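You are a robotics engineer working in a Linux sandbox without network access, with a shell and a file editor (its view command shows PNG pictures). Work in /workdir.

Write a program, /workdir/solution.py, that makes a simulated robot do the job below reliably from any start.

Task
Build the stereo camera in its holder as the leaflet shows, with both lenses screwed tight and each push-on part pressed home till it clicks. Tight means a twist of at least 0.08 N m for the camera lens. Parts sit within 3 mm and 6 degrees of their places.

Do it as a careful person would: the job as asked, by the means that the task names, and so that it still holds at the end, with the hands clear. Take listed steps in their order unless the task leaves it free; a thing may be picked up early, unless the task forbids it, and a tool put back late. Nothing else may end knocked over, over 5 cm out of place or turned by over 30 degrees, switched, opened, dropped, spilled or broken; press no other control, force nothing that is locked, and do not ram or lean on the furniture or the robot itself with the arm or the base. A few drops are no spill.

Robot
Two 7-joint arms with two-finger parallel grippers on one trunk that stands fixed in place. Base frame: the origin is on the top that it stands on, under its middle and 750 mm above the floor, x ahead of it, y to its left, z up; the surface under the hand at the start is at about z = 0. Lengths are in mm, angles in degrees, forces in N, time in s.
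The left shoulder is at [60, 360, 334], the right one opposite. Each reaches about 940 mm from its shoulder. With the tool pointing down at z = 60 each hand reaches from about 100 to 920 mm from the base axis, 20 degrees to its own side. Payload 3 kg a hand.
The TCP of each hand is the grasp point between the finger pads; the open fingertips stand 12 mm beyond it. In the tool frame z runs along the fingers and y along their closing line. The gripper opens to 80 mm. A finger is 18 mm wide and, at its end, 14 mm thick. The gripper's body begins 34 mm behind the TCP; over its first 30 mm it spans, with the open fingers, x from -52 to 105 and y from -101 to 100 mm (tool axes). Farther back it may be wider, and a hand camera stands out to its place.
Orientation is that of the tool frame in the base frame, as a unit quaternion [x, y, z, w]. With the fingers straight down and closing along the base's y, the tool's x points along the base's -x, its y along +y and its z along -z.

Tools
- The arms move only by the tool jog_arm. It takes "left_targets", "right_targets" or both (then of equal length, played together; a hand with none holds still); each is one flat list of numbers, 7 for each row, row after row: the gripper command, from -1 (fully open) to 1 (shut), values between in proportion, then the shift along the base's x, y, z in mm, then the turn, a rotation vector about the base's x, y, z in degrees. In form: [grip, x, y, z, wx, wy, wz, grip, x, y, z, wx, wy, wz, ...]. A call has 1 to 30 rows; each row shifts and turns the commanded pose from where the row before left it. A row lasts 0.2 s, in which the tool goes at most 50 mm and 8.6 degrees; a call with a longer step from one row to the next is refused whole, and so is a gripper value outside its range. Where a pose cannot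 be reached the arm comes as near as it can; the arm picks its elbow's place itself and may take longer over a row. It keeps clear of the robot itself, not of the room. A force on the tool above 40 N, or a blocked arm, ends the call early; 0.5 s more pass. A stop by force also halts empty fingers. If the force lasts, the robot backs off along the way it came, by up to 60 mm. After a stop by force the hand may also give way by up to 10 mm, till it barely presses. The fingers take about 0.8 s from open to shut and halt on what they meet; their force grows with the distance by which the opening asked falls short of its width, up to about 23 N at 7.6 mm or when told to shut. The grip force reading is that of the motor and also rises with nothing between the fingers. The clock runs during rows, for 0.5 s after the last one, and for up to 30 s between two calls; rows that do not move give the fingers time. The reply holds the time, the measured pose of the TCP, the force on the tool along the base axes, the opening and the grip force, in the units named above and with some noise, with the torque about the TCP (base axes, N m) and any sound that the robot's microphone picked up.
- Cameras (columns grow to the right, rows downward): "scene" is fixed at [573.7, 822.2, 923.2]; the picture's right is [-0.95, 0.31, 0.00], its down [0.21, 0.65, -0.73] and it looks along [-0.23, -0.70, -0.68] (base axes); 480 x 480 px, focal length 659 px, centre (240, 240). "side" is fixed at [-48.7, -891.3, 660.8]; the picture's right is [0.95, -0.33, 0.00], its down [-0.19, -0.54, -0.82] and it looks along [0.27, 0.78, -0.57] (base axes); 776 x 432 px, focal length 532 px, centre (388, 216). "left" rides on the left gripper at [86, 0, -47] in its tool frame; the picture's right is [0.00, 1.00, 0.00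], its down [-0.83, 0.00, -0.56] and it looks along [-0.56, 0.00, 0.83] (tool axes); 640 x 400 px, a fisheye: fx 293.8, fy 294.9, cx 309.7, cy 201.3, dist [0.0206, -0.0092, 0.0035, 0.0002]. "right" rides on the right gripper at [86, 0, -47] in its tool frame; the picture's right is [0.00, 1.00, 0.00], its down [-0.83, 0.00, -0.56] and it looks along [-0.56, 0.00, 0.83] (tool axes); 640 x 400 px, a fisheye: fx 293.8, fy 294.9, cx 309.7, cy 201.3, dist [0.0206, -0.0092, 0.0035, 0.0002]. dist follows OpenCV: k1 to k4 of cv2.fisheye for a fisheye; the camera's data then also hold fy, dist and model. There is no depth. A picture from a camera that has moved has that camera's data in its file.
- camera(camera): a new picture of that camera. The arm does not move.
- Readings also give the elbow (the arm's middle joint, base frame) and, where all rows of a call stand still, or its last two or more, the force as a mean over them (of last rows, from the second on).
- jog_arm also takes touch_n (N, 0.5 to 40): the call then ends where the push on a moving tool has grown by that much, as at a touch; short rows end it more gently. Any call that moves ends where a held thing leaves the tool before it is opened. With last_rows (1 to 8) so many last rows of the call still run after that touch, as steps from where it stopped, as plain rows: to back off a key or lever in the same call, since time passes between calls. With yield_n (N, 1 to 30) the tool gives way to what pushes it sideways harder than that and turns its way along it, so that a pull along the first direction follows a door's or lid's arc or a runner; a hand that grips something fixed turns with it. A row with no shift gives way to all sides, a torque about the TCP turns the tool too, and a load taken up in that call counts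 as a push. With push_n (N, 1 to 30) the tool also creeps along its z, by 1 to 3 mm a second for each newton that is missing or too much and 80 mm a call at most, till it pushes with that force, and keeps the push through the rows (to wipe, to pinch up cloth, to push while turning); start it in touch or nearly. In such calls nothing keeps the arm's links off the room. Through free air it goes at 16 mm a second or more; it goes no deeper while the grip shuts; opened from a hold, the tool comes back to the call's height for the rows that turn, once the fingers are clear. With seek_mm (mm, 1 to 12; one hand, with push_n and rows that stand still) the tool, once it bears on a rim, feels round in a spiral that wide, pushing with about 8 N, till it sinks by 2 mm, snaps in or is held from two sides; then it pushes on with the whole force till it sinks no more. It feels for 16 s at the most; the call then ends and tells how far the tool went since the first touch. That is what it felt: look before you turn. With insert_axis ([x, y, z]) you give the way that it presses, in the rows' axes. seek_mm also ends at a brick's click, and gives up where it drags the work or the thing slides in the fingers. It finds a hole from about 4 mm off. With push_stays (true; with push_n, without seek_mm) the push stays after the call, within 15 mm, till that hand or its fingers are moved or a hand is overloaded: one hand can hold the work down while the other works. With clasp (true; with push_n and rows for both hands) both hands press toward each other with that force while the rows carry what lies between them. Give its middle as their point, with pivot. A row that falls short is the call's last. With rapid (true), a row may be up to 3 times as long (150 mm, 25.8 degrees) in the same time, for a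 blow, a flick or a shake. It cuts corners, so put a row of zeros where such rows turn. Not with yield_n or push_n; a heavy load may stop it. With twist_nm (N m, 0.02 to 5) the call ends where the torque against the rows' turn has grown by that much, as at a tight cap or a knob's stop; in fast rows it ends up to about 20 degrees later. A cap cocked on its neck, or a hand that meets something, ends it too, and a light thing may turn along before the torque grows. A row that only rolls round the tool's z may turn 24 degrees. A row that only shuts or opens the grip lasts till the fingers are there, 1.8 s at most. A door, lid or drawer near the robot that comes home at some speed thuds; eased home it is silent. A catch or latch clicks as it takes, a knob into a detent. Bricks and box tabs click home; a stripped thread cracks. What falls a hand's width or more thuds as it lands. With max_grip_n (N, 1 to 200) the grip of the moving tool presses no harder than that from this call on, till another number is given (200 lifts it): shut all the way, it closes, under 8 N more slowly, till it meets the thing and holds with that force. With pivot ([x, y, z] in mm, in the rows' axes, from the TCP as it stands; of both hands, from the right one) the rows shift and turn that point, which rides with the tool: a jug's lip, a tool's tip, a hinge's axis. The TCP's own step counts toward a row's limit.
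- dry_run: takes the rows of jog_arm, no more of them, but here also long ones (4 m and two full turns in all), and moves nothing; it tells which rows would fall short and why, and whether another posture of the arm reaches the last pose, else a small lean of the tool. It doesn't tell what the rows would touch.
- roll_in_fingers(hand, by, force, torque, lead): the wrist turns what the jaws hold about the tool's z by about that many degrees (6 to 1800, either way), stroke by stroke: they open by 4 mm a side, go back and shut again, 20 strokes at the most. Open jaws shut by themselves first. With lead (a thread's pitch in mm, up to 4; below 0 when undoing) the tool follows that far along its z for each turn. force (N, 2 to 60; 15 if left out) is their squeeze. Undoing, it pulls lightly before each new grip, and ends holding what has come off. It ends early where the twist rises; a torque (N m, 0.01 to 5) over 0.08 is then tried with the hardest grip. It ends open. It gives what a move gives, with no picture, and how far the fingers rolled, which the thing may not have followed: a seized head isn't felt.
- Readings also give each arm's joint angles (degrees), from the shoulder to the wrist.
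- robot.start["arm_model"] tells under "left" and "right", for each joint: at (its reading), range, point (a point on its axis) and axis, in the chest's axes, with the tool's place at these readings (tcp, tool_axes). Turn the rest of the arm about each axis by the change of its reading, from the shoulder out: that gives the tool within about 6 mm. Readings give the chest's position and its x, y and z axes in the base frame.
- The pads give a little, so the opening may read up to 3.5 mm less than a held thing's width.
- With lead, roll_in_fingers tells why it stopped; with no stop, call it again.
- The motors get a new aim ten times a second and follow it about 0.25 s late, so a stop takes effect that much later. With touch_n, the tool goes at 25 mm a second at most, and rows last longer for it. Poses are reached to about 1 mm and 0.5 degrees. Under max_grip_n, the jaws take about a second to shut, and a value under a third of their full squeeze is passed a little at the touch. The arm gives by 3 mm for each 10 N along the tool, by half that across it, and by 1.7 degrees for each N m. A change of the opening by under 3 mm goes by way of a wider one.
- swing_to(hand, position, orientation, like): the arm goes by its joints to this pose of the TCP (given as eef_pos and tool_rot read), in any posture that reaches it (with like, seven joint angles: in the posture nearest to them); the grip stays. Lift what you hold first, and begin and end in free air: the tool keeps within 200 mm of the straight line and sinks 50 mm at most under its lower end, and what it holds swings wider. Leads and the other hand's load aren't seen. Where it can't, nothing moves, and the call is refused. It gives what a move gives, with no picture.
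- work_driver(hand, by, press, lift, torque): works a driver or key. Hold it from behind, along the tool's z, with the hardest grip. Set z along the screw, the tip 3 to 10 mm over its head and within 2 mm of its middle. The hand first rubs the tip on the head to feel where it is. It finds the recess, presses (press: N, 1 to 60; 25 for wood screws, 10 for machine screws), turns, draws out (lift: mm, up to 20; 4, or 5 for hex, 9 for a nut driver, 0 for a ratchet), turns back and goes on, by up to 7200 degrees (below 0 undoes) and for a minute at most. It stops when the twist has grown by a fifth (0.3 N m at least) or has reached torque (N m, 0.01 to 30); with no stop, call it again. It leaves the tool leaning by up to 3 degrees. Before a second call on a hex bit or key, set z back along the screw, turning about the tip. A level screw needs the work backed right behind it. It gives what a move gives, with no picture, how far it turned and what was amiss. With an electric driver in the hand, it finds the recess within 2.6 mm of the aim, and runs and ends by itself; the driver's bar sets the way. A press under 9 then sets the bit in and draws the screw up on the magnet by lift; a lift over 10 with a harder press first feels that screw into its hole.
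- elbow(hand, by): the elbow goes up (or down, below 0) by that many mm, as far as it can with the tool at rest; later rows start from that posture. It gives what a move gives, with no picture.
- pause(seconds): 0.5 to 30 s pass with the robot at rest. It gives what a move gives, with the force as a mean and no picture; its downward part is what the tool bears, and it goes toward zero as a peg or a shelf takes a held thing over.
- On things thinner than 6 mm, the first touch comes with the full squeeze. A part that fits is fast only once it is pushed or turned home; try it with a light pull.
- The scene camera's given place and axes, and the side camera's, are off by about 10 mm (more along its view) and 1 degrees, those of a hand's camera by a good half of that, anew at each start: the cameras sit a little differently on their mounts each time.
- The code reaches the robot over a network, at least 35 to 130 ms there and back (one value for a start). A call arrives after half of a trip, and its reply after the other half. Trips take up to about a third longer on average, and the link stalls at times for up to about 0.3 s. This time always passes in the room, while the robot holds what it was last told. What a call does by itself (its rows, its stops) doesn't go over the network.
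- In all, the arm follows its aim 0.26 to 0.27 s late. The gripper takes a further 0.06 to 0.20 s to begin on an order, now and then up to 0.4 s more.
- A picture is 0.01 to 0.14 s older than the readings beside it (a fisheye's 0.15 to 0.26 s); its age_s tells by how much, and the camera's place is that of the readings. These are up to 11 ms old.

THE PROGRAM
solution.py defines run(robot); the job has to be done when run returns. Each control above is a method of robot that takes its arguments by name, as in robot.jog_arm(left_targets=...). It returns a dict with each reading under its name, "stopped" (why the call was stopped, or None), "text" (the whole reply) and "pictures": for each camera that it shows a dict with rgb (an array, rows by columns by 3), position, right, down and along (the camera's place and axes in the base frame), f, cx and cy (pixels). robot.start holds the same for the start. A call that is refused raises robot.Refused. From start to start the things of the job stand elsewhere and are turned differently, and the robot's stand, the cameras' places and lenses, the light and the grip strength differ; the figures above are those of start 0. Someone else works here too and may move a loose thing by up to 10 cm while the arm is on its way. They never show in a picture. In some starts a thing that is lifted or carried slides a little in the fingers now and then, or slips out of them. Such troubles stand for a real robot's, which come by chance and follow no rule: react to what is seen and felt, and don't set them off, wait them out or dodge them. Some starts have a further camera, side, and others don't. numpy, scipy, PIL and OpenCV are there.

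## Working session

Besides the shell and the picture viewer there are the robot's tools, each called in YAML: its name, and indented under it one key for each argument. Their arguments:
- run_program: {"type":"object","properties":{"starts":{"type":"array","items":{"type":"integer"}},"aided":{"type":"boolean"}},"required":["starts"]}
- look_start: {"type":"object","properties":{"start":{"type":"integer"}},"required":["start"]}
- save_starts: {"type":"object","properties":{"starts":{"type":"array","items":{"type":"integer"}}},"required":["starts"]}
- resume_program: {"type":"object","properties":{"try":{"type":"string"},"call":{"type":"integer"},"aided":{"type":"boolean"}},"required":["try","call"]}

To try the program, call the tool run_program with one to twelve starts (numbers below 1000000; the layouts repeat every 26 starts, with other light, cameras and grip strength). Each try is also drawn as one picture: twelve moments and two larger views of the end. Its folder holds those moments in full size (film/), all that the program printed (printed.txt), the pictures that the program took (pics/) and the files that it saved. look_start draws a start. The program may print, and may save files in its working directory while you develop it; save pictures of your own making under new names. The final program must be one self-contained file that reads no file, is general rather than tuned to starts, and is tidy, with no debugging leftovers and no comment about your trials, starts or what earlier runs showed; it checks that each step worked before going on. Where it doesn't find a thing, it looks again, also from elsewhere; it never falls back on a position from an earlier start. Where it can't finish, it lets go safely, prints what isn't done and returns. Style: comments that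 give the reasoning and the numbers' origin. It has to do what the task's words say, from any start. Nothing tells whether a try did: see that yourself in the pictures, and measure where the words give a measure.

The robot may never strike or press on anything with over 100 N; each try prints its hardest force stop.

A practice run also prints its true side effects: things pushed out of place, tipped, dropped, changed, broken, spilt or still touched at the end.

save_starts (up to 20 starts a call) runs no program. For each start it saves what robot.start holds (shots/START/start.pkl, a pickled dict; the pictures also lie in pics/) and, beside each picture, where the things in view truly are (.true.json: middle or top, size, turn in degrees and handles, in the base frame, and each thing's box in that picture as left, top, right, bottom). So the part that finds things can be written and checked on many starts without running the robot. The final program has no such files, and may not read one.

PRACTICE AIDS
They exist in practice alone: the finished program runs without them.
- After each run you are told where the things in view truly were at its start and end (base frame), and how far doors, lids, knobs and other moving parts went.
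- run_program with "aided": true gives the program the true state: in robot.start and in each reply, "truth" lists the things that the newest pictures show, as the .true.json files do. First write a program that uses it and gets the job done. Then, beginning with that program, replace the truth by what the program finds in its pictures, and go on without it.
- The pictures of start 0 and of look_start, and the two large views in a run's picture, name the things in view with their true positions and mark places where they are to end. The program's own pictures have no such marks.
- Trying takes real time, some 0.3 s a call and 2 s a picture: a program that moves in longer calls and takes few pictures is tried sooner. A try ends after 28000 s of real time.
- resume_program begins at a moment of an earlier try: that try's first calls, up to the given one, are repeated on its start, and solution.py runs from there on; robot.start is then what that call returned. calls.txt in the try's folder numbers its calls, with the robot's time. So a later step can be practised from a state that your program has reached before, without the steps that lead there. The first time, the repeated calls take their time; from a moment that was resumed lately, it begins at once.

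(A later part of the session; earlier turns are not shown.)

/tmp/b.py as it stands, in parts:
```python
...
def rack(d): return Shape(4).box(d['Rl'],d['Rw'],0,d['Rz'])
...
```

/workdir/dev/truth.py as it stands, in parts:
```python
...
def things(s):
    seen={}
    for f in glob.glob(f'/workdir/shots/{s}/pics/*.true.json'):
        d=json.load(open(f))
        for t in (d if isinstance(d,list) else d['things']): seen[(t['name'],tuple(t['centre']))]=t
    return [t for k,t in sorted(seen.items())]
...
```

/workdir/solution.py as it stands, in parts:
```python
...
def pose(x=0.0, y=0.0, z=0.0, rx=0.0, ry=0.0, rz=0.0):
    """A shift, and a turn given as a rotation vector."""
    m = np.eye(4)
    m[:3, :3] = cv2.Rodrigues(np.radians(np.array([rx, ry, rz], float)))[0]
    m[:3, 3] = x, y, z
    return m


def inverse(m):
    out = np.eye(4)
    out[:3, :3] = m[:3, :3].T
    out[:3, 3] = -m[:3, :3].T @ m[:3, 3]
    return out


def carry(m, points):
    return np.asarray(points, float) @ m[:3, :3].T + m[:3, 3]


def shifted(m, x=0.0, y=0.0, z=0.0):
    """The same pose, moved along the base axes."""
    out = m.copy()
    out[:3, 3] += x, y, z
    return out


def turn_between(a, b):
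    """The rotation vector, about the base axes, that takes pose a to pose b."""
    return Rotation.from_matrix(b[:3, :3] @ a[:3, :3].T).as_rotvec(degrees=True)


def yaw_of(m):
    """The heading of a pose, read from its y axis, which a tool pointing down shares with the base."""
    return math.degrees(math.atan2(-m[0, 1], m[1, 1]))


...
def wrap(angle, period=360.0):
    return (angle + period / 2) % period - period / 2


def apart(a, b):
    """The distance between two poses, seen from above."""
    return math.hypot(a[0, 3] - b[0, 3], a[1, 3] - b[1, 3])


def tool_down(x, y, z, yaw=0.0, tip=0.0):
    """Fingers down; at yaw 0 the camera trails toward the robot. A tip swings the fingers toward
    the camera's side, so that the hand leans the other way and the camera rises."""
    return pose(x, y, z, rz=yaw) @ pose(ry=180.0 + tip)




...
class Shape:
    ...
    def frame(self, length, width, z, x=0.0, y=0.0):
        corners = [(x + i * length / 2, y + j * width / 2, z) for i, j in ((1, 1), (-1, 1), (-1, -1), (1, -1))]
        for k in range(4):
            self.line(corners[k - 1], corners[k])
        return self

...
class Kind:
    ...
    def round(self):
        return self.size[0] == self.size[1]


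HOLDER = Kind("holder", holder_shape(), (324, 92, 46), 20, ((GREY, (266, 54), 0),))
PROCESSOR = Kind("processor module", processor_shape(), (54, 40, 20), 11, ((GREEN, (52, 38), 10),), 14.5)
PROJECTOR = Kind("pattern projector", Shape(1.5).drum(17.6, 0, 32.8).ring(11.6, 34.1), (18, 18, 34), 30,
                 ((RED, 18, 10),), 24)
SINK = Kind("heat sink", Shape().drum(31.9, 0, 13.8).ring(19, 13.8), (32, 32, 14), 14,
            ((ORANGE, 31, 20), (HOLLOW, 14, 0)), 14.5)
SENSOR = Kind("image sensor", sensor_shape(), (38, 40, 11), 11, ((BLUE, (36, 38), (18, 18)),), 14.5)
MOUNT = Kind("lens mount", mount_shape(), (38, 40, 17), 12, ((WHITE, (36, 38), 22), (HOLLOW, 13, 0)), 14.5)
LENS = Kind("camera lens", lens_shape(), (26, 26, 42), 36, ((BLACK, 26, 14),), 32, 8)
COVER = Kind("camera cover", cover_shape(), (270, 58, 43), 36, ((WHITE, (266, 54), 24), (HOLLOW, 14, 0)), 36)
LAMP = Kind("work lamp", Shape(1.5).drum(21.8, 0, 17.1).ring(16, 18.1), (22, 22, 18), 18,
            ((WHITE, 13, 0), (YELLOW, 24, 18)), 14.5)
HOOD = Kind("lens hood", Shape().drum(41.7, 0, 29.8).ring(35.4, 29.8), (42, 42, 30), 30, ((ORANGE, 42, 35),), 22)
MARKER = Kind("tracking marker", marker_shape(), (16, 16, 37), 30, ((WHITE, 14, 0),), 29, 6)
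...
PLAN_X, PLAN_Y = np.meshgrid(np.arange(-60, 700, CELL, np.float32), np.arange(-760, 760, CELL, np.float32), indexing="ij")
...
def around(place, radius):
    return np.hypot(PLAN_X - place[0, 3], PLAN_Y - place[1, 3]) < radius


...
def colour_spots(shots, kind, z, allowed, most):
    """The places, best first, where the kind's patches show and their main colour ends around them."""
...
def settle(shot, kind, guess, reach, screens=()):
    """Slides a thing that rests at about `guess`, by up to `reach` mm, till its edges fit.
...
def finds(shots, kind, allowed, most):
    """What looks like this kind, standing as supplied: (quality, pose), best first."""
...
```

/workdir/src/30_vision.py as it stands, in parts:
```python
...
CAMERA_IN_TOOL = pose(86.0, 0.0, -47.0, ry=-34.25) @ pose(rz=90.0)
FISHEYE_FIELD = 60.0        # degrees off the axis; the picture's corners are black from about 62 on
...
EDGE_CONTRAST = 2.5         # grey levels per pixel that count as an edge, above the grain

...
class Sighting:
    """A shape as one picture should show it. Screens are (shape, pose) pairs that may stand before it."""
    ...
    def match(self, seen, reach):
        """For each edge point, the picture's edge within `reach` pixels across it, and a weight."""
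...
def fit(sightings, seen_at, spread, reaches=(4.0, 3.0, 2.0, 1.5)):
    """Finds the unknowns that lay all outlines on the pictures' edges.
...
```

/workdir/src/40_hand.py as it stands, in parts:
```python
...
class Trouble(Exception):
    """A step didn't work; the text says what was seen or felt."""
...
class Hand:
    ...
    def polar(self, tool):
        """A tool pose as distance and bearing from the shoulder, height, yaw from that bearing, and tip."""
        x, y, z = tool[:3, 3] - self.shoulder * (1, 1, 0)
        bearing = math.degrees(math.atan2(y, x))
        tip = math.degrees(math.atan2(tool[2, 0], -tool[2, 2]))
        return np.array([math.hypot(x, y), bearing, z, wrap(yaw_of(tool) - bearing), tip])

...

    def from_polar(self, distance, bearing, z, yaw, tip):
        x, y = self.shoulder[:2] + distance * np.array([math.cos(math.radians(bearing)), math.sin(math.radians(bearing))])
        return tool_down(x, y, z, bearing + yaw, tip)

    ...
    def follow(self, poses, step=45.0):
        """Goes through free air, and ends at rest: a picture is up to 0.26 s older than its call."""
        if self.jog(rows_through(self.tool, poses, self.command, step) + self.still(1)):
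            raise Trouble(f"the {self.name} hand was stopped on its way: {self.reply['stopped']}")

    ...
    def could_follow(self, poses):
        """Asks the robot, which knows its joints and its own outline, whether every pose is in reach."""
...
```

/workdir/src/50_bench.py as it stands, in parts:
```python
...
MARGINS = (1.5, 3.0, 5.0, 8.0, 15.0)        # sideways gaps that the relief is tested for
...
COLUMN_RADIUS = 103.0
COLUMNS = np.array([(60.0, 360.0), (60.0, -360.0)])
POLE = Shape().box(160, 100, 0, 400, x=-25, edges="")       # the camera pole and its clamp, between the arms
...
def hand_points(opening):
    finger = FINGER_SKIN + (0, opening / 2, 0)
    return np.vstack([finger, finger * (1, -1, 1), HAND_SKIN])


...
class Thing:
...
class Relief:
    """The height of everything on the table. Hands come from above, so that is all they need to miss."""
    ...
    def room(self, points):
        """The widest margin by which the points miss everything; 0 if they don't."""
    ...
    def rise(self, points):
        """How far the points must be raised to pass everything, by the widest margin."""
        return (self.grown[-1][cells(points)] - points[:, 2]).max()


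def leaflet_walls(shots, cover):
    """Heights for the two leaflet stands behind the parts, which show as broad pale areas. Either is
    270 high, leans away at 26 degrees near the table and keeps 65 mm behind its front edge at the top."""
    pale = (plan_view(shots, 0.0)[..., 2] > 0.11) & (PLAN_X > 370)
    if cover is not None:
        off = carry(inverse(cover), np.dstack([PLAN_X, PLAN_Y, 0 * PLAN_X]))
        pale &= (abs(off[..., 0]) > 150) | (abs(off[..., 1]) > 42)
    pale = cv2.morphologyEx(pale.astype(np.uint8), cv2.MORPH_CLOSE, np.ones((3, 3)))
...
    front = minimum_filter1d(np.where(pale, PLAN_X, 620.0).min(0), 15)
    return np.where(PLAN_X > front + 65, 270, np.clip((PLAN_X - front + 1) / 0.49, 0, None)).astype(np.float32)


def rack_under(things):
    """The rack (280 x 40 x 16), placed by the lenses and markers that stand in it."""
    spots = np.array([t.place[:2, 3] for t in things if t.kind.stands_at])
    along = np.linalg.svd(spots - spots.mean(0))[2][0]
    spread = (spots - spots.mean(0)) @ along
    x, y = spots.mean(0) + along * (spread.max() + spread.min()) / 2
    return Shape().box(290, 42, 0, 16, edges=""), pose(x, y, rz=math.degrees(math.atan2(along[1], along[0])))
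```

View /workdir/v/m.png

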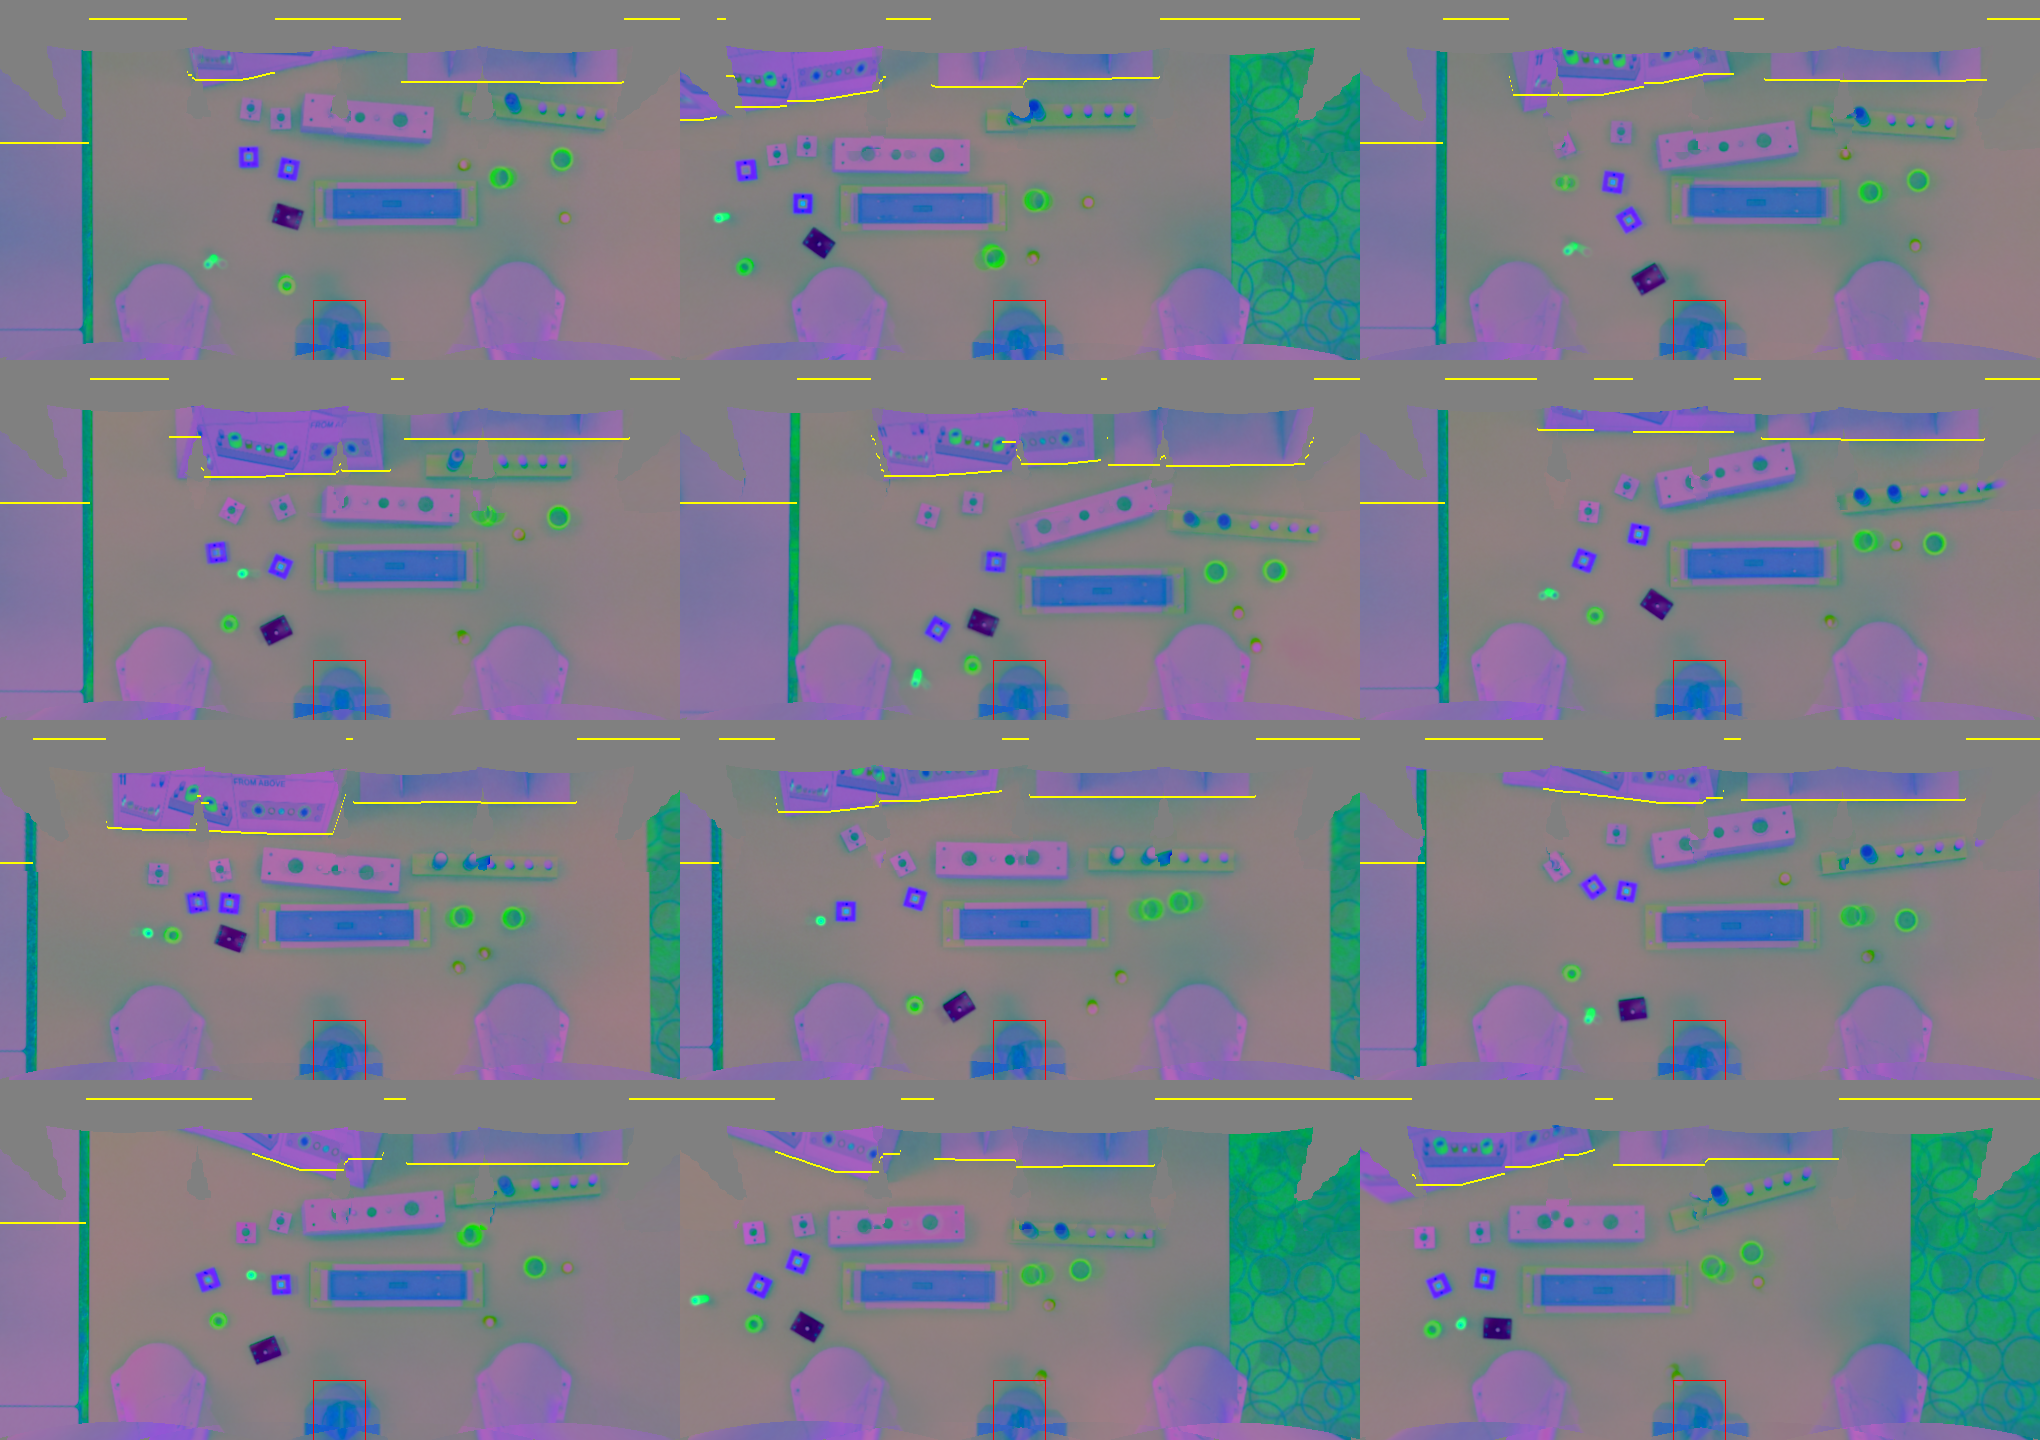

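```bash
cd /workdir; ls src; python - <<'E'
s=open('/workdir/src/50_bench.py').read()
s=s.replace('''    pale = cv2.morphologyEx(pale, cv2.MORPH_OPEN, np.ones((21, 31)))
''','''    # Only what is broader than any part stays, with the corners that this sieve would round off.
    pale &= cv2.dilate(cv2.morphologyEx(pale, cv2.MORPH_OPEN, np.ones((23, 31))), np.ones((19, 19)))
''')
open('/workdir/src/50_bench.py','w').write(s)
E
cat > src/60_routes.py <<'E'
# ---------------------------------------------------------------------------------------------
# Where an arm can put its hand, and how it gets there
# ---------------------------------------------------------------------------------------------

def strain(hand, tool, points):
    """How awkward a pose is for the arm: 0 if easy, infinite if out of reach. `points` is the hand's skin there.

    The wrist lies 207 mm behind the TCP and 88 mm off the tool's axis. The elbow's range lets it be
    212 to 719 mm from the shoulder, and the last joint turns at least 119 degrees either way.
    """
    sight = hand.shoulder - (tool[:3, 3] - 207 * tool[:3, 2])
    axial = sight @ tool[:3, 2]
    span = math.hypot(math.sqrt(max(0.0, sight @ sight - axial ** 2)) - 88, axial)
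    twist = abs(hand.polar(tool)[3])
    gap = np.linalg.norm(points[:, None, :2] - COLUMNS, axis=2).min() - COLUMN_RADIUS
    if not 208 < span < 705 or twist > 112 or gap < 0:
        return math.inf
    return max(0, 245 - span) / 10 + max(0, span - 660) / 15 + max(0, twist - 75) / 15 + max(0, 15 - gap) / 5 + twist / 200


def route(hand, start, goal, relief, points):
    """Poses from start to goal, round the arm's own column and over everything.
    `points` is the skin of the hand and of its load, in the tool frame."""
    first, last = hand.polar(start), hand.polar(goal)
    first[3] = hand.unwound(first[3]) if np.allclose(start, hand.tool) else first[3]
    change = abs(last - first)
    count = 2 + int(max(change[0], change[1] * max(first[0], last[0]) / 57.3, change[2], 4 * change[3], 4 * change[4]) / 50)
    stations = np.linspace(first, last, count)
    # The shoulder's housing overhangs the column, so the higher the hand, the wider its berth.
    stations[1:-1, 0] = np.maximum(stations[1:-1, 0], np.minimum(310, 70 + stations[1:-1, 2]))
    between = [hand.from_polar(*s) for s in np.linspace(stations[:-1], stations[1:], 4, endpoint=False, axis=1).reshape(-1, 5)]
    needed = np.array([tool[2, 3] + relief.rise(carry(tool, points)) + 18 for tool in between]).reshape(-1, 4).max(1)
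    stations[:, 2] = np.max([stations[:, 2], np.r_[needed, 0], np.r_[0, needed]], axis=0)
    # One rise and one descent, with no dips between them.
    stations[:, 2] = np.minimum(np.maximum.accumulate(stations[:, 2]), np.maximum.accumulate(stations[::-1, 2])[::-1])
    return [hand.from_polar(*s) for s in stations] + [goal]
E
python - <<'E'
s=open('/workdir/src/40_hand.py').read()
s=s.replace('''    def from_polar(''','''    def unwound(self, yaw):
        """The present yaw from the bearing, in the turn that the last joint is really in."""
        joint = self.side * self.reply[self.name + "_joint angles"][6]
        return joint + wrap(yaw - joint)

    def from_polar(''')
open('/workdir/src/40_hand.py','w').write(s)
E
cat > src/70_survey.py <<'E'
# ---------------------------------------------------------------------------------------------
# Looking the bench over
# ---------------------------------------------------------------------------------------------

# The order of search: plain things first, so that they can rule out look-alikes at their places.
KIT = ((COVER, 1), (PROCESSOR, 1), (SENSOR, 2), (PROJECTOR, 1), (HOOD, 2), (SINK, 1), (MOUNT, 2), (LENS, 2),
       (LAMP, 2), (MARKER, 4))
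SURE = 0.3                  # real parts reach a quality of 0.4 to 0.9, stray spots 0.25
# TCP places for the left hand, mirrored for the right; a zigzag, so one view shows what the fingers hide in another.
VIEWS = ((330, 470), (440, 280), (330, 90))
MORE_VIEWS = ((440, 520), (340, 280), (430, 30), (220, 60))
VIEW_HEIGHT = 310.0         # over the leaflets


class Bench:
    """What is known of the table, and the moves that both hands need."""

    def __init__(self, robot):
        self.hands = [Hand(robot, "left"), Hand(robot, "right")]
        self.holder, self.rack, self.things = None, None, []
        # Until the leaflets have been seen, anything may be as high as they are.
        self.walls = np.full(PLAN_X.shape, 270, np.float32)

    def relief(self, *without):
        solids = [(t.kind.shape, t.place) for t in [self.holder] + self.things if t and t not in without]
        return Relief(self.walls, solids + [(POLE, pose())] + ([self.rack] if self.rack else []))

    def travel(self, hand, goal):
        """Takes an empty hand to a pose, after sending the other one out of the way."""
        self.make_way_for(hand)
        hand.follow(route(hand, hand.tool, goal, self.relief(), hand_points(hand.opening)))

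    def park(self, hand):
        if np.linalg.norm((hand.tool - hand.rest)[:3, 3]) > 20:
            hand.follow(route(hand, hand.tool, hand.rest, self.relief(), hand_points(hand.opening)))

    def make_way_for(self, hand):
        self.park(self.hands[hand is self.hands[0]])

    def overview(self, views):
        shots = []
        for hand in self.hands:
            hand.command = 0.9      # nearly shut fingers hide least
            for x, y in views:
                self.travel(hand, tool_down(x, y * hand.side, VIEW_HEIGHT, 0, 34))     # the camera looks straight down
                shots.append(hand.look())
        return shots

    def vacant(self, *without):
        """The cells where the middle of a loose part could be."""
        taken = self.relief(*without).grown[1] > 17     # the rack is lower than that, and has parts in it
        for x, y in COLUMNS:
            taken |= np.hypot(PLAN_X - x, PLAN_Y - y) < 80
        return ~taken & (PLAN_X > 10)

    def take_stock(self, shots):
        """Finds the holder, the leaflets and all parts; returns what is missing."""
        self.things, self.rack = [], None
        anywhere = (PLAN_X > 100) & (PLAN_X < 520)
        holder, cover = ([place for quality, place in finds(shots, kind, anywhere, 2) if quality > SURE] for kind in (HOLDER, COVER))
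        self.walls = leaflet_walls(shots, cover[0] if cover else None)
        if not holder:
            return ["the holder"]
        # Its x axis is taken to point to the robot's right, like that of the parts as they are laid out.
        self.holder = Thing(HOLDER, holder[0] @ pose(rz=0 if holder[0][1, 0] < 0 else 180), True)
        missing = []
        for kind, count in KIT:
            found = [(1.0, place) for place in cover] if kind is COVER else finds(shots, kind, self.vacant(), count + 3)
            for quality, place in found:
                crowded = any(apart(place, t.place) < 0.45 * (kind.size[1] + t.kind.size[1]) for t in self.things)
                if count and quality > SURE and not crowded:
                    self.things.append(Thing(kind, place))
                    count -= 1
            missing += [kind.name] * count
        if not missing:
            self.rack = rack_under(self.things)
        return missing

    def calibrate(self, hand, far_shots):
        """Finds the camera's seat on the hand: the one with which the holder, seen with the hand
        turned and tipped several ways, stays in one place. Returns the sightings that show it."""
        relief, points = self.relief(), hand_points(hand.opening)
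        shots = [min(far_shots, key=lambda shot: apart(shot.camera, self.holder.place))]
        for yaw, tip in ((-65, 0), (0, 30), (65, 0), (0, -10)):
            views = []
            for along in range(-140, 141, 20):
                distance, bearing = hand.polar(self.holder.place @ pose(x=along))[:2]
                tool = hand.from_polar(distance, bearing, 130, yaw, tip)
                skin_there = carry(tool, points)
                if relief.room(skin_there) == MARGINS[-1]:
                    views.append((strain(hand, tool, skin_there) + abs(along) / 100, along, tool))
            self.make_way_for(hand)
            for cost, _, tool in sorted(views)[:6]:
                if cost < math.inf and hand.could_follow(route(hand, hand.tool, tool, relief, points)):
                    self.travel(hand, tool)
                    shots.append(hand.look())
                    break
        # First each picture by itself, which gives the seat's shift to within a millimetre or two ...
        sightings, equations, sides = [], [], []
        for shot in shots:
            sighting, to_camera = Sighting(shot, HOLDER.shape), inverse(shot.camera)
            for _, guess in colour_spots([shot], HOLDER, 0.0, around(self.holder.place, 40), 1):
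                guess = settle(shot, HOLDER, pose(*guess[:3, 3], rz=yaw_of(self.holder.place)), 8)[0]
                found, share, _ = fit([sighting], lambda u: [to_camera @ guess @ pose(*u)], [5, 5, 8, 1, 1, 2], WIDE_FIT)
                if share > 0.45:
                    sightings.append(sighting)
                    equations.append(np.c_[np.eye(3), -shot.camera[:3, :3]])
                    sides.append((guess @ pose(*found))[:3, 3])
        if len(sightings) < 4:
            raise Trouble(f"the {hand.name} camera doesn't show the holder from enough sides")
        rough = np.linalg.lstsq(np.vstack(equations), np.concatenate(sides), rcond=None)[0]
        holder, mount = pose(*rough[:3], rz=yaw_of(self.holder.place)), hand.mount @ pose(*rough[3:])
        hand.mount[:] = mount
        # ... then all edges of all pictures together.
        found, share, _ = fit(sightings, lambda u: [inverse(s.shot.tool @ mount @ pose(*u[:6])) @ holder @ pose(*u[6:9], rz=u[9])
                                                    for s in sightings], [3, 3, 3, 1, 1, 1, 3, 3, 3, 1], WIDE_FIT)
        if share < 0.45:
            raise Trouble(f"the {hand.name} camera's pictures of the holder don't agree")
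        hand.mount[:] = mount @ pose(*found[:6])
        return holder @ pose(*found[6:9], rz=found[9])

    def survey(self):
        for hand in self.hands:     # straight up first: a hand may start beside a leaflet
            hand.follow([shifted(hand.tool, z=max(0.0, 380 - hand.tool[2, 3]))])
        shots = self.overview(VIEWS)
        if "the holder" in self.take_stock(shots):
            shots += self.overview(MORE_VIEWS)
            if "the holder" in self.take_stock(shots):
                raise Trouble("the holder is nowhere to be seen")
        holders = [self.calibrate(hand, [s for s in shots if s.mount is hand.mount]) for hand in self.hands[::-1]]
        missing = self.take_stock(shots)
        if missing:
            missing = self.take_stock(shots + self.overview(MORE_VIEWS))
        if missing:
            raise Trouble("not found: " + ", ".join(missing))
        self.holder.place = pose(*np.mean(holders, axis=0)[:3, 3], rz=yaw_of(holders[0]))
E
python - <<'E'
s=open('/workdir/src/30_vision.py').read()
s=s.replace("EDGE_CONTRAST = 2.5 ","WIDE_FIT = (8.0, 6.0, 4.0, 3.0, 2.0, 1.5)       # how far edges are sought in each round of a fit, in pixels\nEDGE_CONTRAST = 2.5 ")
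open('/workdir/src/30_vision.py','w').write(s)
E
cat > dev/spy.py <<'E'
import pickle, re, time, traceback
np.set_printoptions(suppress=True, precision=2, linewidth=200)
def short(t):
    return ' | '.join(l[:(75 if l.startswith("stopped in") else 260)] for l in t.split('\n') if l.strip() and not re.match(r'(left|right)_(eef|tool|contact|moment|grip|joint|elbow|mean)|chest|time|stops so far|(left|right) joints allow',l))
class Spy:
    """Logs every call of the program."""
    def __init__(s,robot):
        s.robot=robot; s.start=robot.start; s.Refused=robot.Refused; s.n=0; s.pics=[]; s.truth={}; s.log=open('spy.txt','w'); s.last=dict(robot.start); s.t0=time.time()
    def say(s,*a): print(*a,file=s.log,flush=True)
    def __getattr__(s,name):
        f=getattr(s.robot,name)
        def call(**kw):
            s.n+=1
            try: r=f(**kw)
            except s.Refused as e:
                s.say(s.n,name,'REFUSED',e); raise
            h=kw.get('hand') or kw.get('camera') or ('left' if 'left_targets' in kw else 'right')
            rows=np.array(kw.get(h+'_targets',[0]*7)).reshape(-1,7); opt={k:v for k,v in kw.items() if 'targets' not in k}
            for t in r.get('truth') or []: s.truth[(t['name'],tuple(t['centre']))]=t
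            if r.get('truth'): s.seen=r['truth']
            if name=='camera':
                s.say(s.n,'camera',h)
            elif name=='dry_run': s.say(s.n,'dry',h,len(rows),short(r['text'])[:200])
            else:
                s.last=r; m=np.eye(4); m[:3,:3]=Rotation.from_quat(r[h+'_tool_rot']).as_matrix()
                s.say(s.n,name[:3],h[0],len(rows),'g%.2f'%rows[-1,0],opt or '','t%.0f'%r['time'],np.array(r[h+'_eef_pos']),'yaw%.0f tip%.0f'%(yaw_of(m),math.degrees(math.atan2(m[2,0],-m[2,2]))),'F',np.array(r[h+'_contact_force']),'w',r[h+'_grip_width'],'q',np.round(r[h+'_joint angles']).astype(int),short(r['text']))
            return r
        return call
E
cat > dev/mk.sh <<'E'
#!/bin/bash
cd /workdir; { for f in src/[0-8]*.py; do cat $f; echo; echo; done; cat dev/spy.py -; } > solution.py
E
dev/mk.sh <<'E'
def run(robot):
    spy=Spy(robot); b=Bench(spy); shots=[]; 
    look=Hand.look
    def look2(self):
        cam=spy.robot.camera; got=[]
        class R: 
            def camera(_,**kw):
                r=spy.camera(**kw); got.append(r['pictures'][kw['camera']]); return r
        self.robot=R(); sh=look(self); self.robot=spy
        shots.append((self.name,got[0],sh.tool,self.opening,sh.table)); return sh
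    Hand.look=look2
    cal=Bench.calibrate
    def cal2(self,hand,far):
        H=cal(self,hand,far); d=inverse(CAMERA_IN_TOOL)@hand.mount
        spy.say('CAL',hand.name,H[:3,3],'%.2f'%yaw_of(H),d[:3,3],turn_between(np.eye(4),d)); return H
    Bench.calibrate=cal2
    try: b.survey()
    except Exception: spy.say(traceback.format_exc())
    for t in b.things:
        T=[x for x in spy.truth.values() if x['name']==t.kind.name]
        e=min([t.place[:2,3]-x['centre'][:2] for x in T]+[np.array([99,99])],key=np.linalg.norm)
        spy.say('THING',t.kind.name,t.place[:2,3],'%.0f'%yaw_of(t.place),e)
    spy.say('REAL',time.time()-spy.t0)
    pickle.dump(dict(shots=shots,truth=list(spy.truth.values()),mounts=[h.mount for h in b.hands],holder=b.holder and b.holder.place,things=[(t.kind.name,t.place) for t in b.things],walls=b.walls,rack=b.rack and b.rack[1]),open('scene.pkl','wb'))
E
python -c "import ast;ast.parse(open('/workdir/solution.py').read())"
```

```text
10_geometry.py
20_shapes.py
25_parts.py
30_vision.py
35_finding.py
40_hand.py
50_bench.py
```

run_program:
  starts: [78,80]
  aided: true

```text
start 78: the program ran to its end; ended at 147 s after 59 calls; force stops 0; side effects: none; picture: runs/023_start78/film.png
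truly, at the start (base frame, mm): heat sink middle [93.0, 113.0, 7.0], turned -83.0 degrees; image sensor middle [318.0, 108.0, 6.0], turned -102.0 degrees; lens mount middle [416.0, 123.0, 9.0], turned -89.0 degrees; image sensor middle [342.0, 186.0, 6.0], turned -89.0 degrees; lens mount middle [434.0, 181.0, 9.0], turned -98.0 degrees; tracking marker middle [430.0, -411.0, 25.0], turned -97.0 degrees; tracking marker middle [426.0, -447.0, 25.0], turned -97.0 degrees; tracking marker middle [422.0, -483.0, 25.0], turned -97.0 degrees; tracking marker middle [418.0, -519.0, 25.0], turned -97.0 degrees; processor module middle [226.0, 110.0, 10.0], turned -108.0 degrees; pattern projector middle [142.0, 258.0, 17.0], turned -117.0 degrees; camera lens middle [444.0, -297.0, 29.0], turned -97.0 degrees; camera lens middle [437.0, -357.0, 29.0], turned -97.0 degrees; camera cover middle [411.0, -52.0, 22.0], turned -95.0 degrees; lens hood middle [300.0, -329.0, 15.0], turned -84.0 degrees; work lamp middle [327.0, -252.0, 9.0], turned -98.0 degrees
truly, at the end (base frame, mm): heat sink middle [93.0, 113.0, 7.0], turned -83.0 degrees; image sensor middle [318.0, 108.0, 6.0], turned -102.0 degrees; lens mount middle [416.0, 123.0, 9.0], turned -89.0 degrees; image sensor middle [342.0, 186.0, 6.0], turned -89.0 degrees; lens mount middle [434.0, 181.0, 9.0], turned -98.0 degrees; tracking marker middle [430.0, -411.0, 25.0], turned -97.0 degrees; tracking marker middle [426.0, -447.0, 25.0], turned -97.0 degrees; tracking marker middle [422.0, -483.0, 25.0], turned -97.0 degrees; tracking marker middle [418.0, -519.0, 25.0], turned -97.0 degrees; processor module middle [226.0, 110.0, 10.0], turned -108.0 degrees; pattern projector middle [142.0, 258.0, 17.0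], turned -117.0 degrees; camera lens middle [444.0, -297.0, 29.0], turned -97.0 degrees; camera lens middle [437.0, -357.0, 29.0], turned -97.0 degrees; camera cover middle [411.0, -52.0, 22.0], turned -95.0 degrees; lens hood middle [300.0, -329.0, 15.0], turned -84.0 degrees; work lamp middle [327.0, -252.0, 9.0], turned -98.0 degrees

start 80: the program ran to its end; ended at 138 s after 59 calls; force stops 0; side effects: none; picture: runs/023_start80/film.png
truly, at the start (base frame, mm): heat sink middle [283.0, 266.0, 7.0], turned -114.0 degrees; image sensor middle [212.0, 137.0, 6.0], turned -59.0 degrees; lens mount middle [377.0, 152.0, 9.0], turned -92.0 degrees; image sensor middle [283.0, 168.0, 6.0], turned -98.0 degrees; lens mount middle [353.0, 263.0, 9.0], turned -66.0 degrees; tracking marker middle [405.0, -383.0, 25.0], turned -94.0 degrees; tracking marker middle [403.0, -419.0, 25.0], turned -94.0 degrees; tracking marker middle [400.0, -455.0, 25.0], turned -94.0 degrees; tracking marker middle [397.0, -491.0, 25.0], turned -94.0 degrees; processor module middle [99.0, 100.0, 10.0], turned -60.0 degrees; pattern projector middle [160.0, 245.0, 17.0], turned -117.0 degrees; camera lens middle [414.0, -269.0, 29.0], turned -94.0 degrees; camera lens middle [409.0, -329.0, 29.0], turned -94.0 degrees; camera cover middle [353.0, -52.0, 22.0], turned -82.0 degrees; lens hood middle [270.0, -341.0, 15.0], turned -70.0 degrees; work lamp middle [346.0, -288.0, 9.0], turned -69.0 degrees
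truly, at the end (base frame, mm): heat sink middle [283.0, 266.0, 7.0], turned -114.0 degrees; image sensor middle [212.0, 137.0, 6.0], turned -59.0 degrees; lens mount middle [377.0, 152.0, 9.0], turned -92.0 degrees; image sensor middle [283.0, 168.0, 6.0], turned -98.0 degrees; lens mount middle [353.0, 263.0, 9.0], turned -66.0 degrees; tracking marker middle [405.0, -383.0, 25.0], turned -94.0 degrees; tracking marker middle [403.0, -419.0, 25.0], turned -94.0 degrees; tracking marker middle [400.0, -455.0, 25.0], turned -94.0 degrees; tracking marker middle [397.0, -491.0, 25.0], turned -94.0 degrees; processor module middle [99.0, 100.0, 10.0], turned -60.0 degrees; pattern projector middle [160.0, 245.0, 17.0], turned -117.0 degrees; camera lens middle [414.0, -269.0, 29.0], turned -94.0 degrees; camera lens middle [409.0, -329.0, 29.0], turned -94.0 degrees; camera cover middle [353.0, -52.0, 22.0], turned -82.0 degrees; lens hood middle [270.0, -341.0, 15.0], turned -70.0 degrees; work lamp middle [346.0, -288.0, 9.0], turned -69.0 degrees
```

```bash
cd /workdir; cut -c1-200 runs/023_start80/spy.txt; grep -E "CAL|THING|REAL|Error|Trouble" runs/023_start78/spy.txt
```

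```text
1 jog l 4 g-1.00  t1 [546.  -18.7 380.4] yaw0 tip-0 F [-0.1  0.3  0.4] w 80.0 q [34 10  4 98 -1 72 38] 
2 jog r 4 g-1.00  t3 [ 406.2 -348.7  378.2] yaw-0 tip0 F [-0.2  0.  -0.1] w 80.0 q [  0 -38   2 148   1  71   1] 
3 jog r 11 g-1.00  t6 [ 418.1 -473.4  562. ] yaw-17 tip-0 F [-0.1  0.6 -0.1] w 80.0 q [ -9 -30  -6 114  -3  96   3] 
4 jog l 22 g0.90  t11 [327.7 470.4 309.6] yaw0 tip34 F [-0.7  0.7 -0.4] w 3.9 q [  6 -24 -21 144 -14  93  -7] 
5 camera left
6 jog l 11 g0.90  t14 [443.8 277.7 310.6] yaw0 tip34 F [ 0.6 -0.1  0.4] w 3.9 q [ 18  -4  -8 124   5  93   8] 
7 camera left
8 jog l 8 g0.90  t17 [326.7  89.6 308.8] yaw-0 tip34 F [0.6 0.  0.5] w 3.9 q [ 29 -10   6 133  20  87  28] 
9 camera left
10 jog l 21 g0.90  t22 [421.6 472.8 562.1] yaw17 tip-0 F [0.1 0.1 0.5] w 3.9 q [  9 -32 -18 114  -9  96  10] 
11 jog r 10 g0.90  t24 [ 331.1 -466.   307.9] yaw0 tip34 F [ 0.5 -0.2 -0.5] w 3.6 q [ -7 -22  -8 144 -10  92 -11] 
12 camera right
13 jog r 10 g0.90  t27 [ 440.5 -279.   311.1] yaw0 tip34 F [ 0.9 -0.5  0. ] w 3.6 q [  4  -4   5 125   5  93   8] 
14 camera right
15 jog r 8 g0.90  t29 [327.8 -89.3 310.1] yaw0 tip34 F [ 0.4  0.2 -0.1] w 3.6 q [ 17 -11  18 132  21  88  27] 
16 camera right
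17 dry right 6 every row is in reach
18 jog r 11 g0.90  t45 [249.2 -78.7 130.4] yaw-9 tip-0 F [0.9 1.  0.8] w 3.6 q [ 21 -12  40 167  19  24  52] 
19 camera right
20 dry right 8 every row is in reach
21 jog r 15 g0.90  t49 [ 253.9 -110.5  130.4] yaw52 tip30 F [-0.1  0.5  0.3] w 3.6 q [ 23   1  29 150   0  59   0] 
22 camera right
23 dry right 8 every row is in reach
24 jog r 15 g0.90  t53 [250.4 -76.6 131.6] yaw121 tip-0 F [-0.2 -0.3  0.8] w 3.6 q [ 38 -10  21 167   9  23 -72] 
25 camera right
26 dry right 8 every row is in reach
27 jog r 15 g0.90  t56 [248.9 -32.  128.9] yaw60 tip-10 F [-0.2 -0.2  0.4] w 3.6 q [ 32  -5  32 166  14   9 -10] 
28 camera right
CAL right [ 250.61 -106.13   21.01] -89.82 [  4.68   2.08 -26.09] [-1.56  0.18  0.17]
29 jog r 25 g0.90  t68 [ 419.5 -469.8  559.8] yaw-17 tip-0 F [-0.2  0.7  0.1] w 3.6 q [-11 -30  -4 115  -2  95   2] 
30 dry left 18 every row is in reach
31 jog l 30 g0.90  t75 [307.  -71.5 171.9] yaw-119 tip-0 F [-0.2 -0.3 -0.2] w 3.9 q [ 53   6   7 138  -1  36 -58] 
32 jog l 5 g0.90  t76 [ 251.5 -114.7  131.8] yaw-133 tip-0 F [-0.2 -0.2 -0.2] w 3.9 q [ 60  13   8 135  -3  32 -63] 
33 camera left
34 dry left 8 every row is in reach
35 jog l 15 g0.90  t80 [ 250.1 -112.7  127. ] yaw-68 tip30 F [0.  0.2 1.1] w 3.9 q [ 68  27   0 111   0  72   0] 
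36 camera left
37 dry left 8 every row is in reach
38 jog l 15 g0.90  t84 [ 250.3 -113.   129.7] yaw-3 tip0 F [ 0.3 -0.2 -0.2] w 3.9 q [ 79  13 -11 136   5  31  61] 
39 camera left
40 dry left 8 every row is in reach
41 jog l 15 g0.90  t88 [ 250.4 -114.8  129.2] yaw-68 tip-10 F [-0.1  1.4 -0.1] w 3.9 q [ 67  12   1 142  -1  16   1] 
42 camera left
CAL left [ 249.82 -110.06    0.65] -89.93 [-7.44  4.31 14.7 ] [0.43 0.19 0.13]
43 jog l 29 g0.90  t111 [437.9 520.7 311.3] yaw-0 tip34 F [0.7 0.1 1.4] w 3.9 q [ 17  -2 -34 122 -11  93 -15] 
44 camera left
45 jog l 12 g0.90  t114 [343.4 280.9 308.1] yaw0 tip34 F [-0.5 -0.3  0.4] w 3.9 q [ 28 -22 -15 143   3  92  14] 
46 camera left
47 jog l 13 g0.90  t117 [427.5  28.9 310.9] yaw0 tip34 F [-0.3  0.3  0.4] w 3.9 q [ 38   9  -3 109  19  91  30] 
48 camera left
49 jog l 11 g0.90  t120 [221.9  60.3 311.7] yaw-0 tip34 F [ 0.1 -0.1 -0.1] w 3.9 q [ 47 -21   1 144  25  83  39] 
50 camera left
51 jog l 25 g0.90  t126 [418.9 470.9 560.4] yaw17 tip-0 F [ 0.3  0.6 -0.6] w 3.9 q [ 22 -35 -26 114 -15  98  16] 
52 jog r 13 g0.90  t129 [ 439.4 -517.2  310.2] yaw-0 tip34 F [0.8 0.4 0.4] w 3.6 q [-10  -2  -8 122 -10  93 -15] 
53 camera right
54 jog r 11 g0.90  t132 [ 339.5 -281.9  312.1] yaw-0 tip34 F [0.5 0.4 0.1] w 3.6 q [  4 -22   7 143   8  93   8] 
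55 camera right
56 jog r 13 g0.90  t135 [430.6 -28.8 307.4] yaw-0 tip34 F [0.3 0.  1. ] w 3.6 q [ 16  10  20 109  16  90  32] 
57 camera right
58 jog r 11 g0.90  t138 [223.1 -61.9 308.8] yaw-0 tip34 F [ 0.6  0.2 -0.3] w 3.6 q [ 22 -23  24 144  31  86  32] 
59 camera right
Traceback (most recent call last):
  File "solution.py", line 1016, in run
    try: b.survey()
         ~~~~~~~~^^
  File "solution.py", line 968, in survey
    raise Trouble("not found: " + ", ".join(missing))
<run_path>.Trouble: not found: camera cover, work lamp

THING processor module [99.25 99.79] -60 [ 0.25 -0.21]
THING image sensor [211.72 137.06] -58 [-0.28  0.06]
THING image sensor [282.71 167.61] -98 [-0.29 -0.39]
THING pattern projector [158.58 244.84] -0 [-1.42 -0.16]
THING lens hood [ 306.63 -424.27] 0 [ 36.63 -83.27]
THING lens hood [ 282.83 -341.85] 0 [12.83 -0.85]
THING heat sink [282.38 265.77] 0 [-0.62 -0.23]
THING lens mount [352.8 262.8] -67 [-0.2 -0.2]
THING lens mount [376.87 152.47] -92 [-0.13  0.47]
THING camera lens [ 426.53 -265.14] -0 [12.53  3.86]
THING camera lens [ 422.37 -327.  ] -0 [13.37  2.  ]
THING work lamp [ 173.92 -421.87] 0 [99 99]
THING tracking marker [ 359.26 -285.03] -0 [-45.74  97.97]
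THING tracking marker [  83.24 -437.69] -0 [99 99]
THING tracking marker [ 298.02 -223.65] 0 [99 99]
THING tracking marker [271.71  31.9 ] 0 [99 99]
REAL 153.87324738502502
CAL right [ 249.83 -109.87    0.36] -89.92 [ 1.65 -0.64  4.14] [ 0.58 -0.03 -0.56]
CAL left [ 249.57 -110.06    0.07] -89.86 [ 2.82 -2.92 -1.32] [-0.03 -0.01  0.04]
    raise Trouble("not found: " + ", ".join(missing))
<run_path>.Trouble: not found: work lamp, tracking marker
THING camera cover [410.4  -52.26] -95 [-0.6  -0.26]
THING processor module [224.84 109.45] -107 [-1.16 -0.55]
THING image sensor [317.29 107.36] -102 [-0.71 -0.64]
THING image sensor [341.57 186.04] -88 [-0.43  0.04]
THING pattern projector [141.46 257.58] 0 [-0.54 -0.42]
THING lens hood [ 335.35 -447.81] -0 [  35.35 -118.81]
THING lens hood [ 300.19 -329.58] -0 [ 0.19 -0.58]
THING heat sink [ 92.06 112.53] 0 [-0.94 -0.47]
THING lens mount [434.22 180.69] -97 [ 0.22 -0.31]
THING lens mount [415.31 123.23] -90 [-0.69  0.23]
THING camera lens [ 443.53 -297.42] -0 [-0.47 -0.42]
THING camera lens [ 436.53 -356.45] -0 [-0.47  0.55]
THING work lamp [ 328.69 -248.66] 0 [1.69 3.34]
THING tracking marker [ 421.67 -484.17] -0 [-0.33 -1.17]
THING tracking marker [ 417.71 -519.57] 0 [-0.29 -0.57]
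THING tracking marker [ 426.13 -447.88] -0 [ 0.13 -0.88]
REAL 166.83366513252258
```

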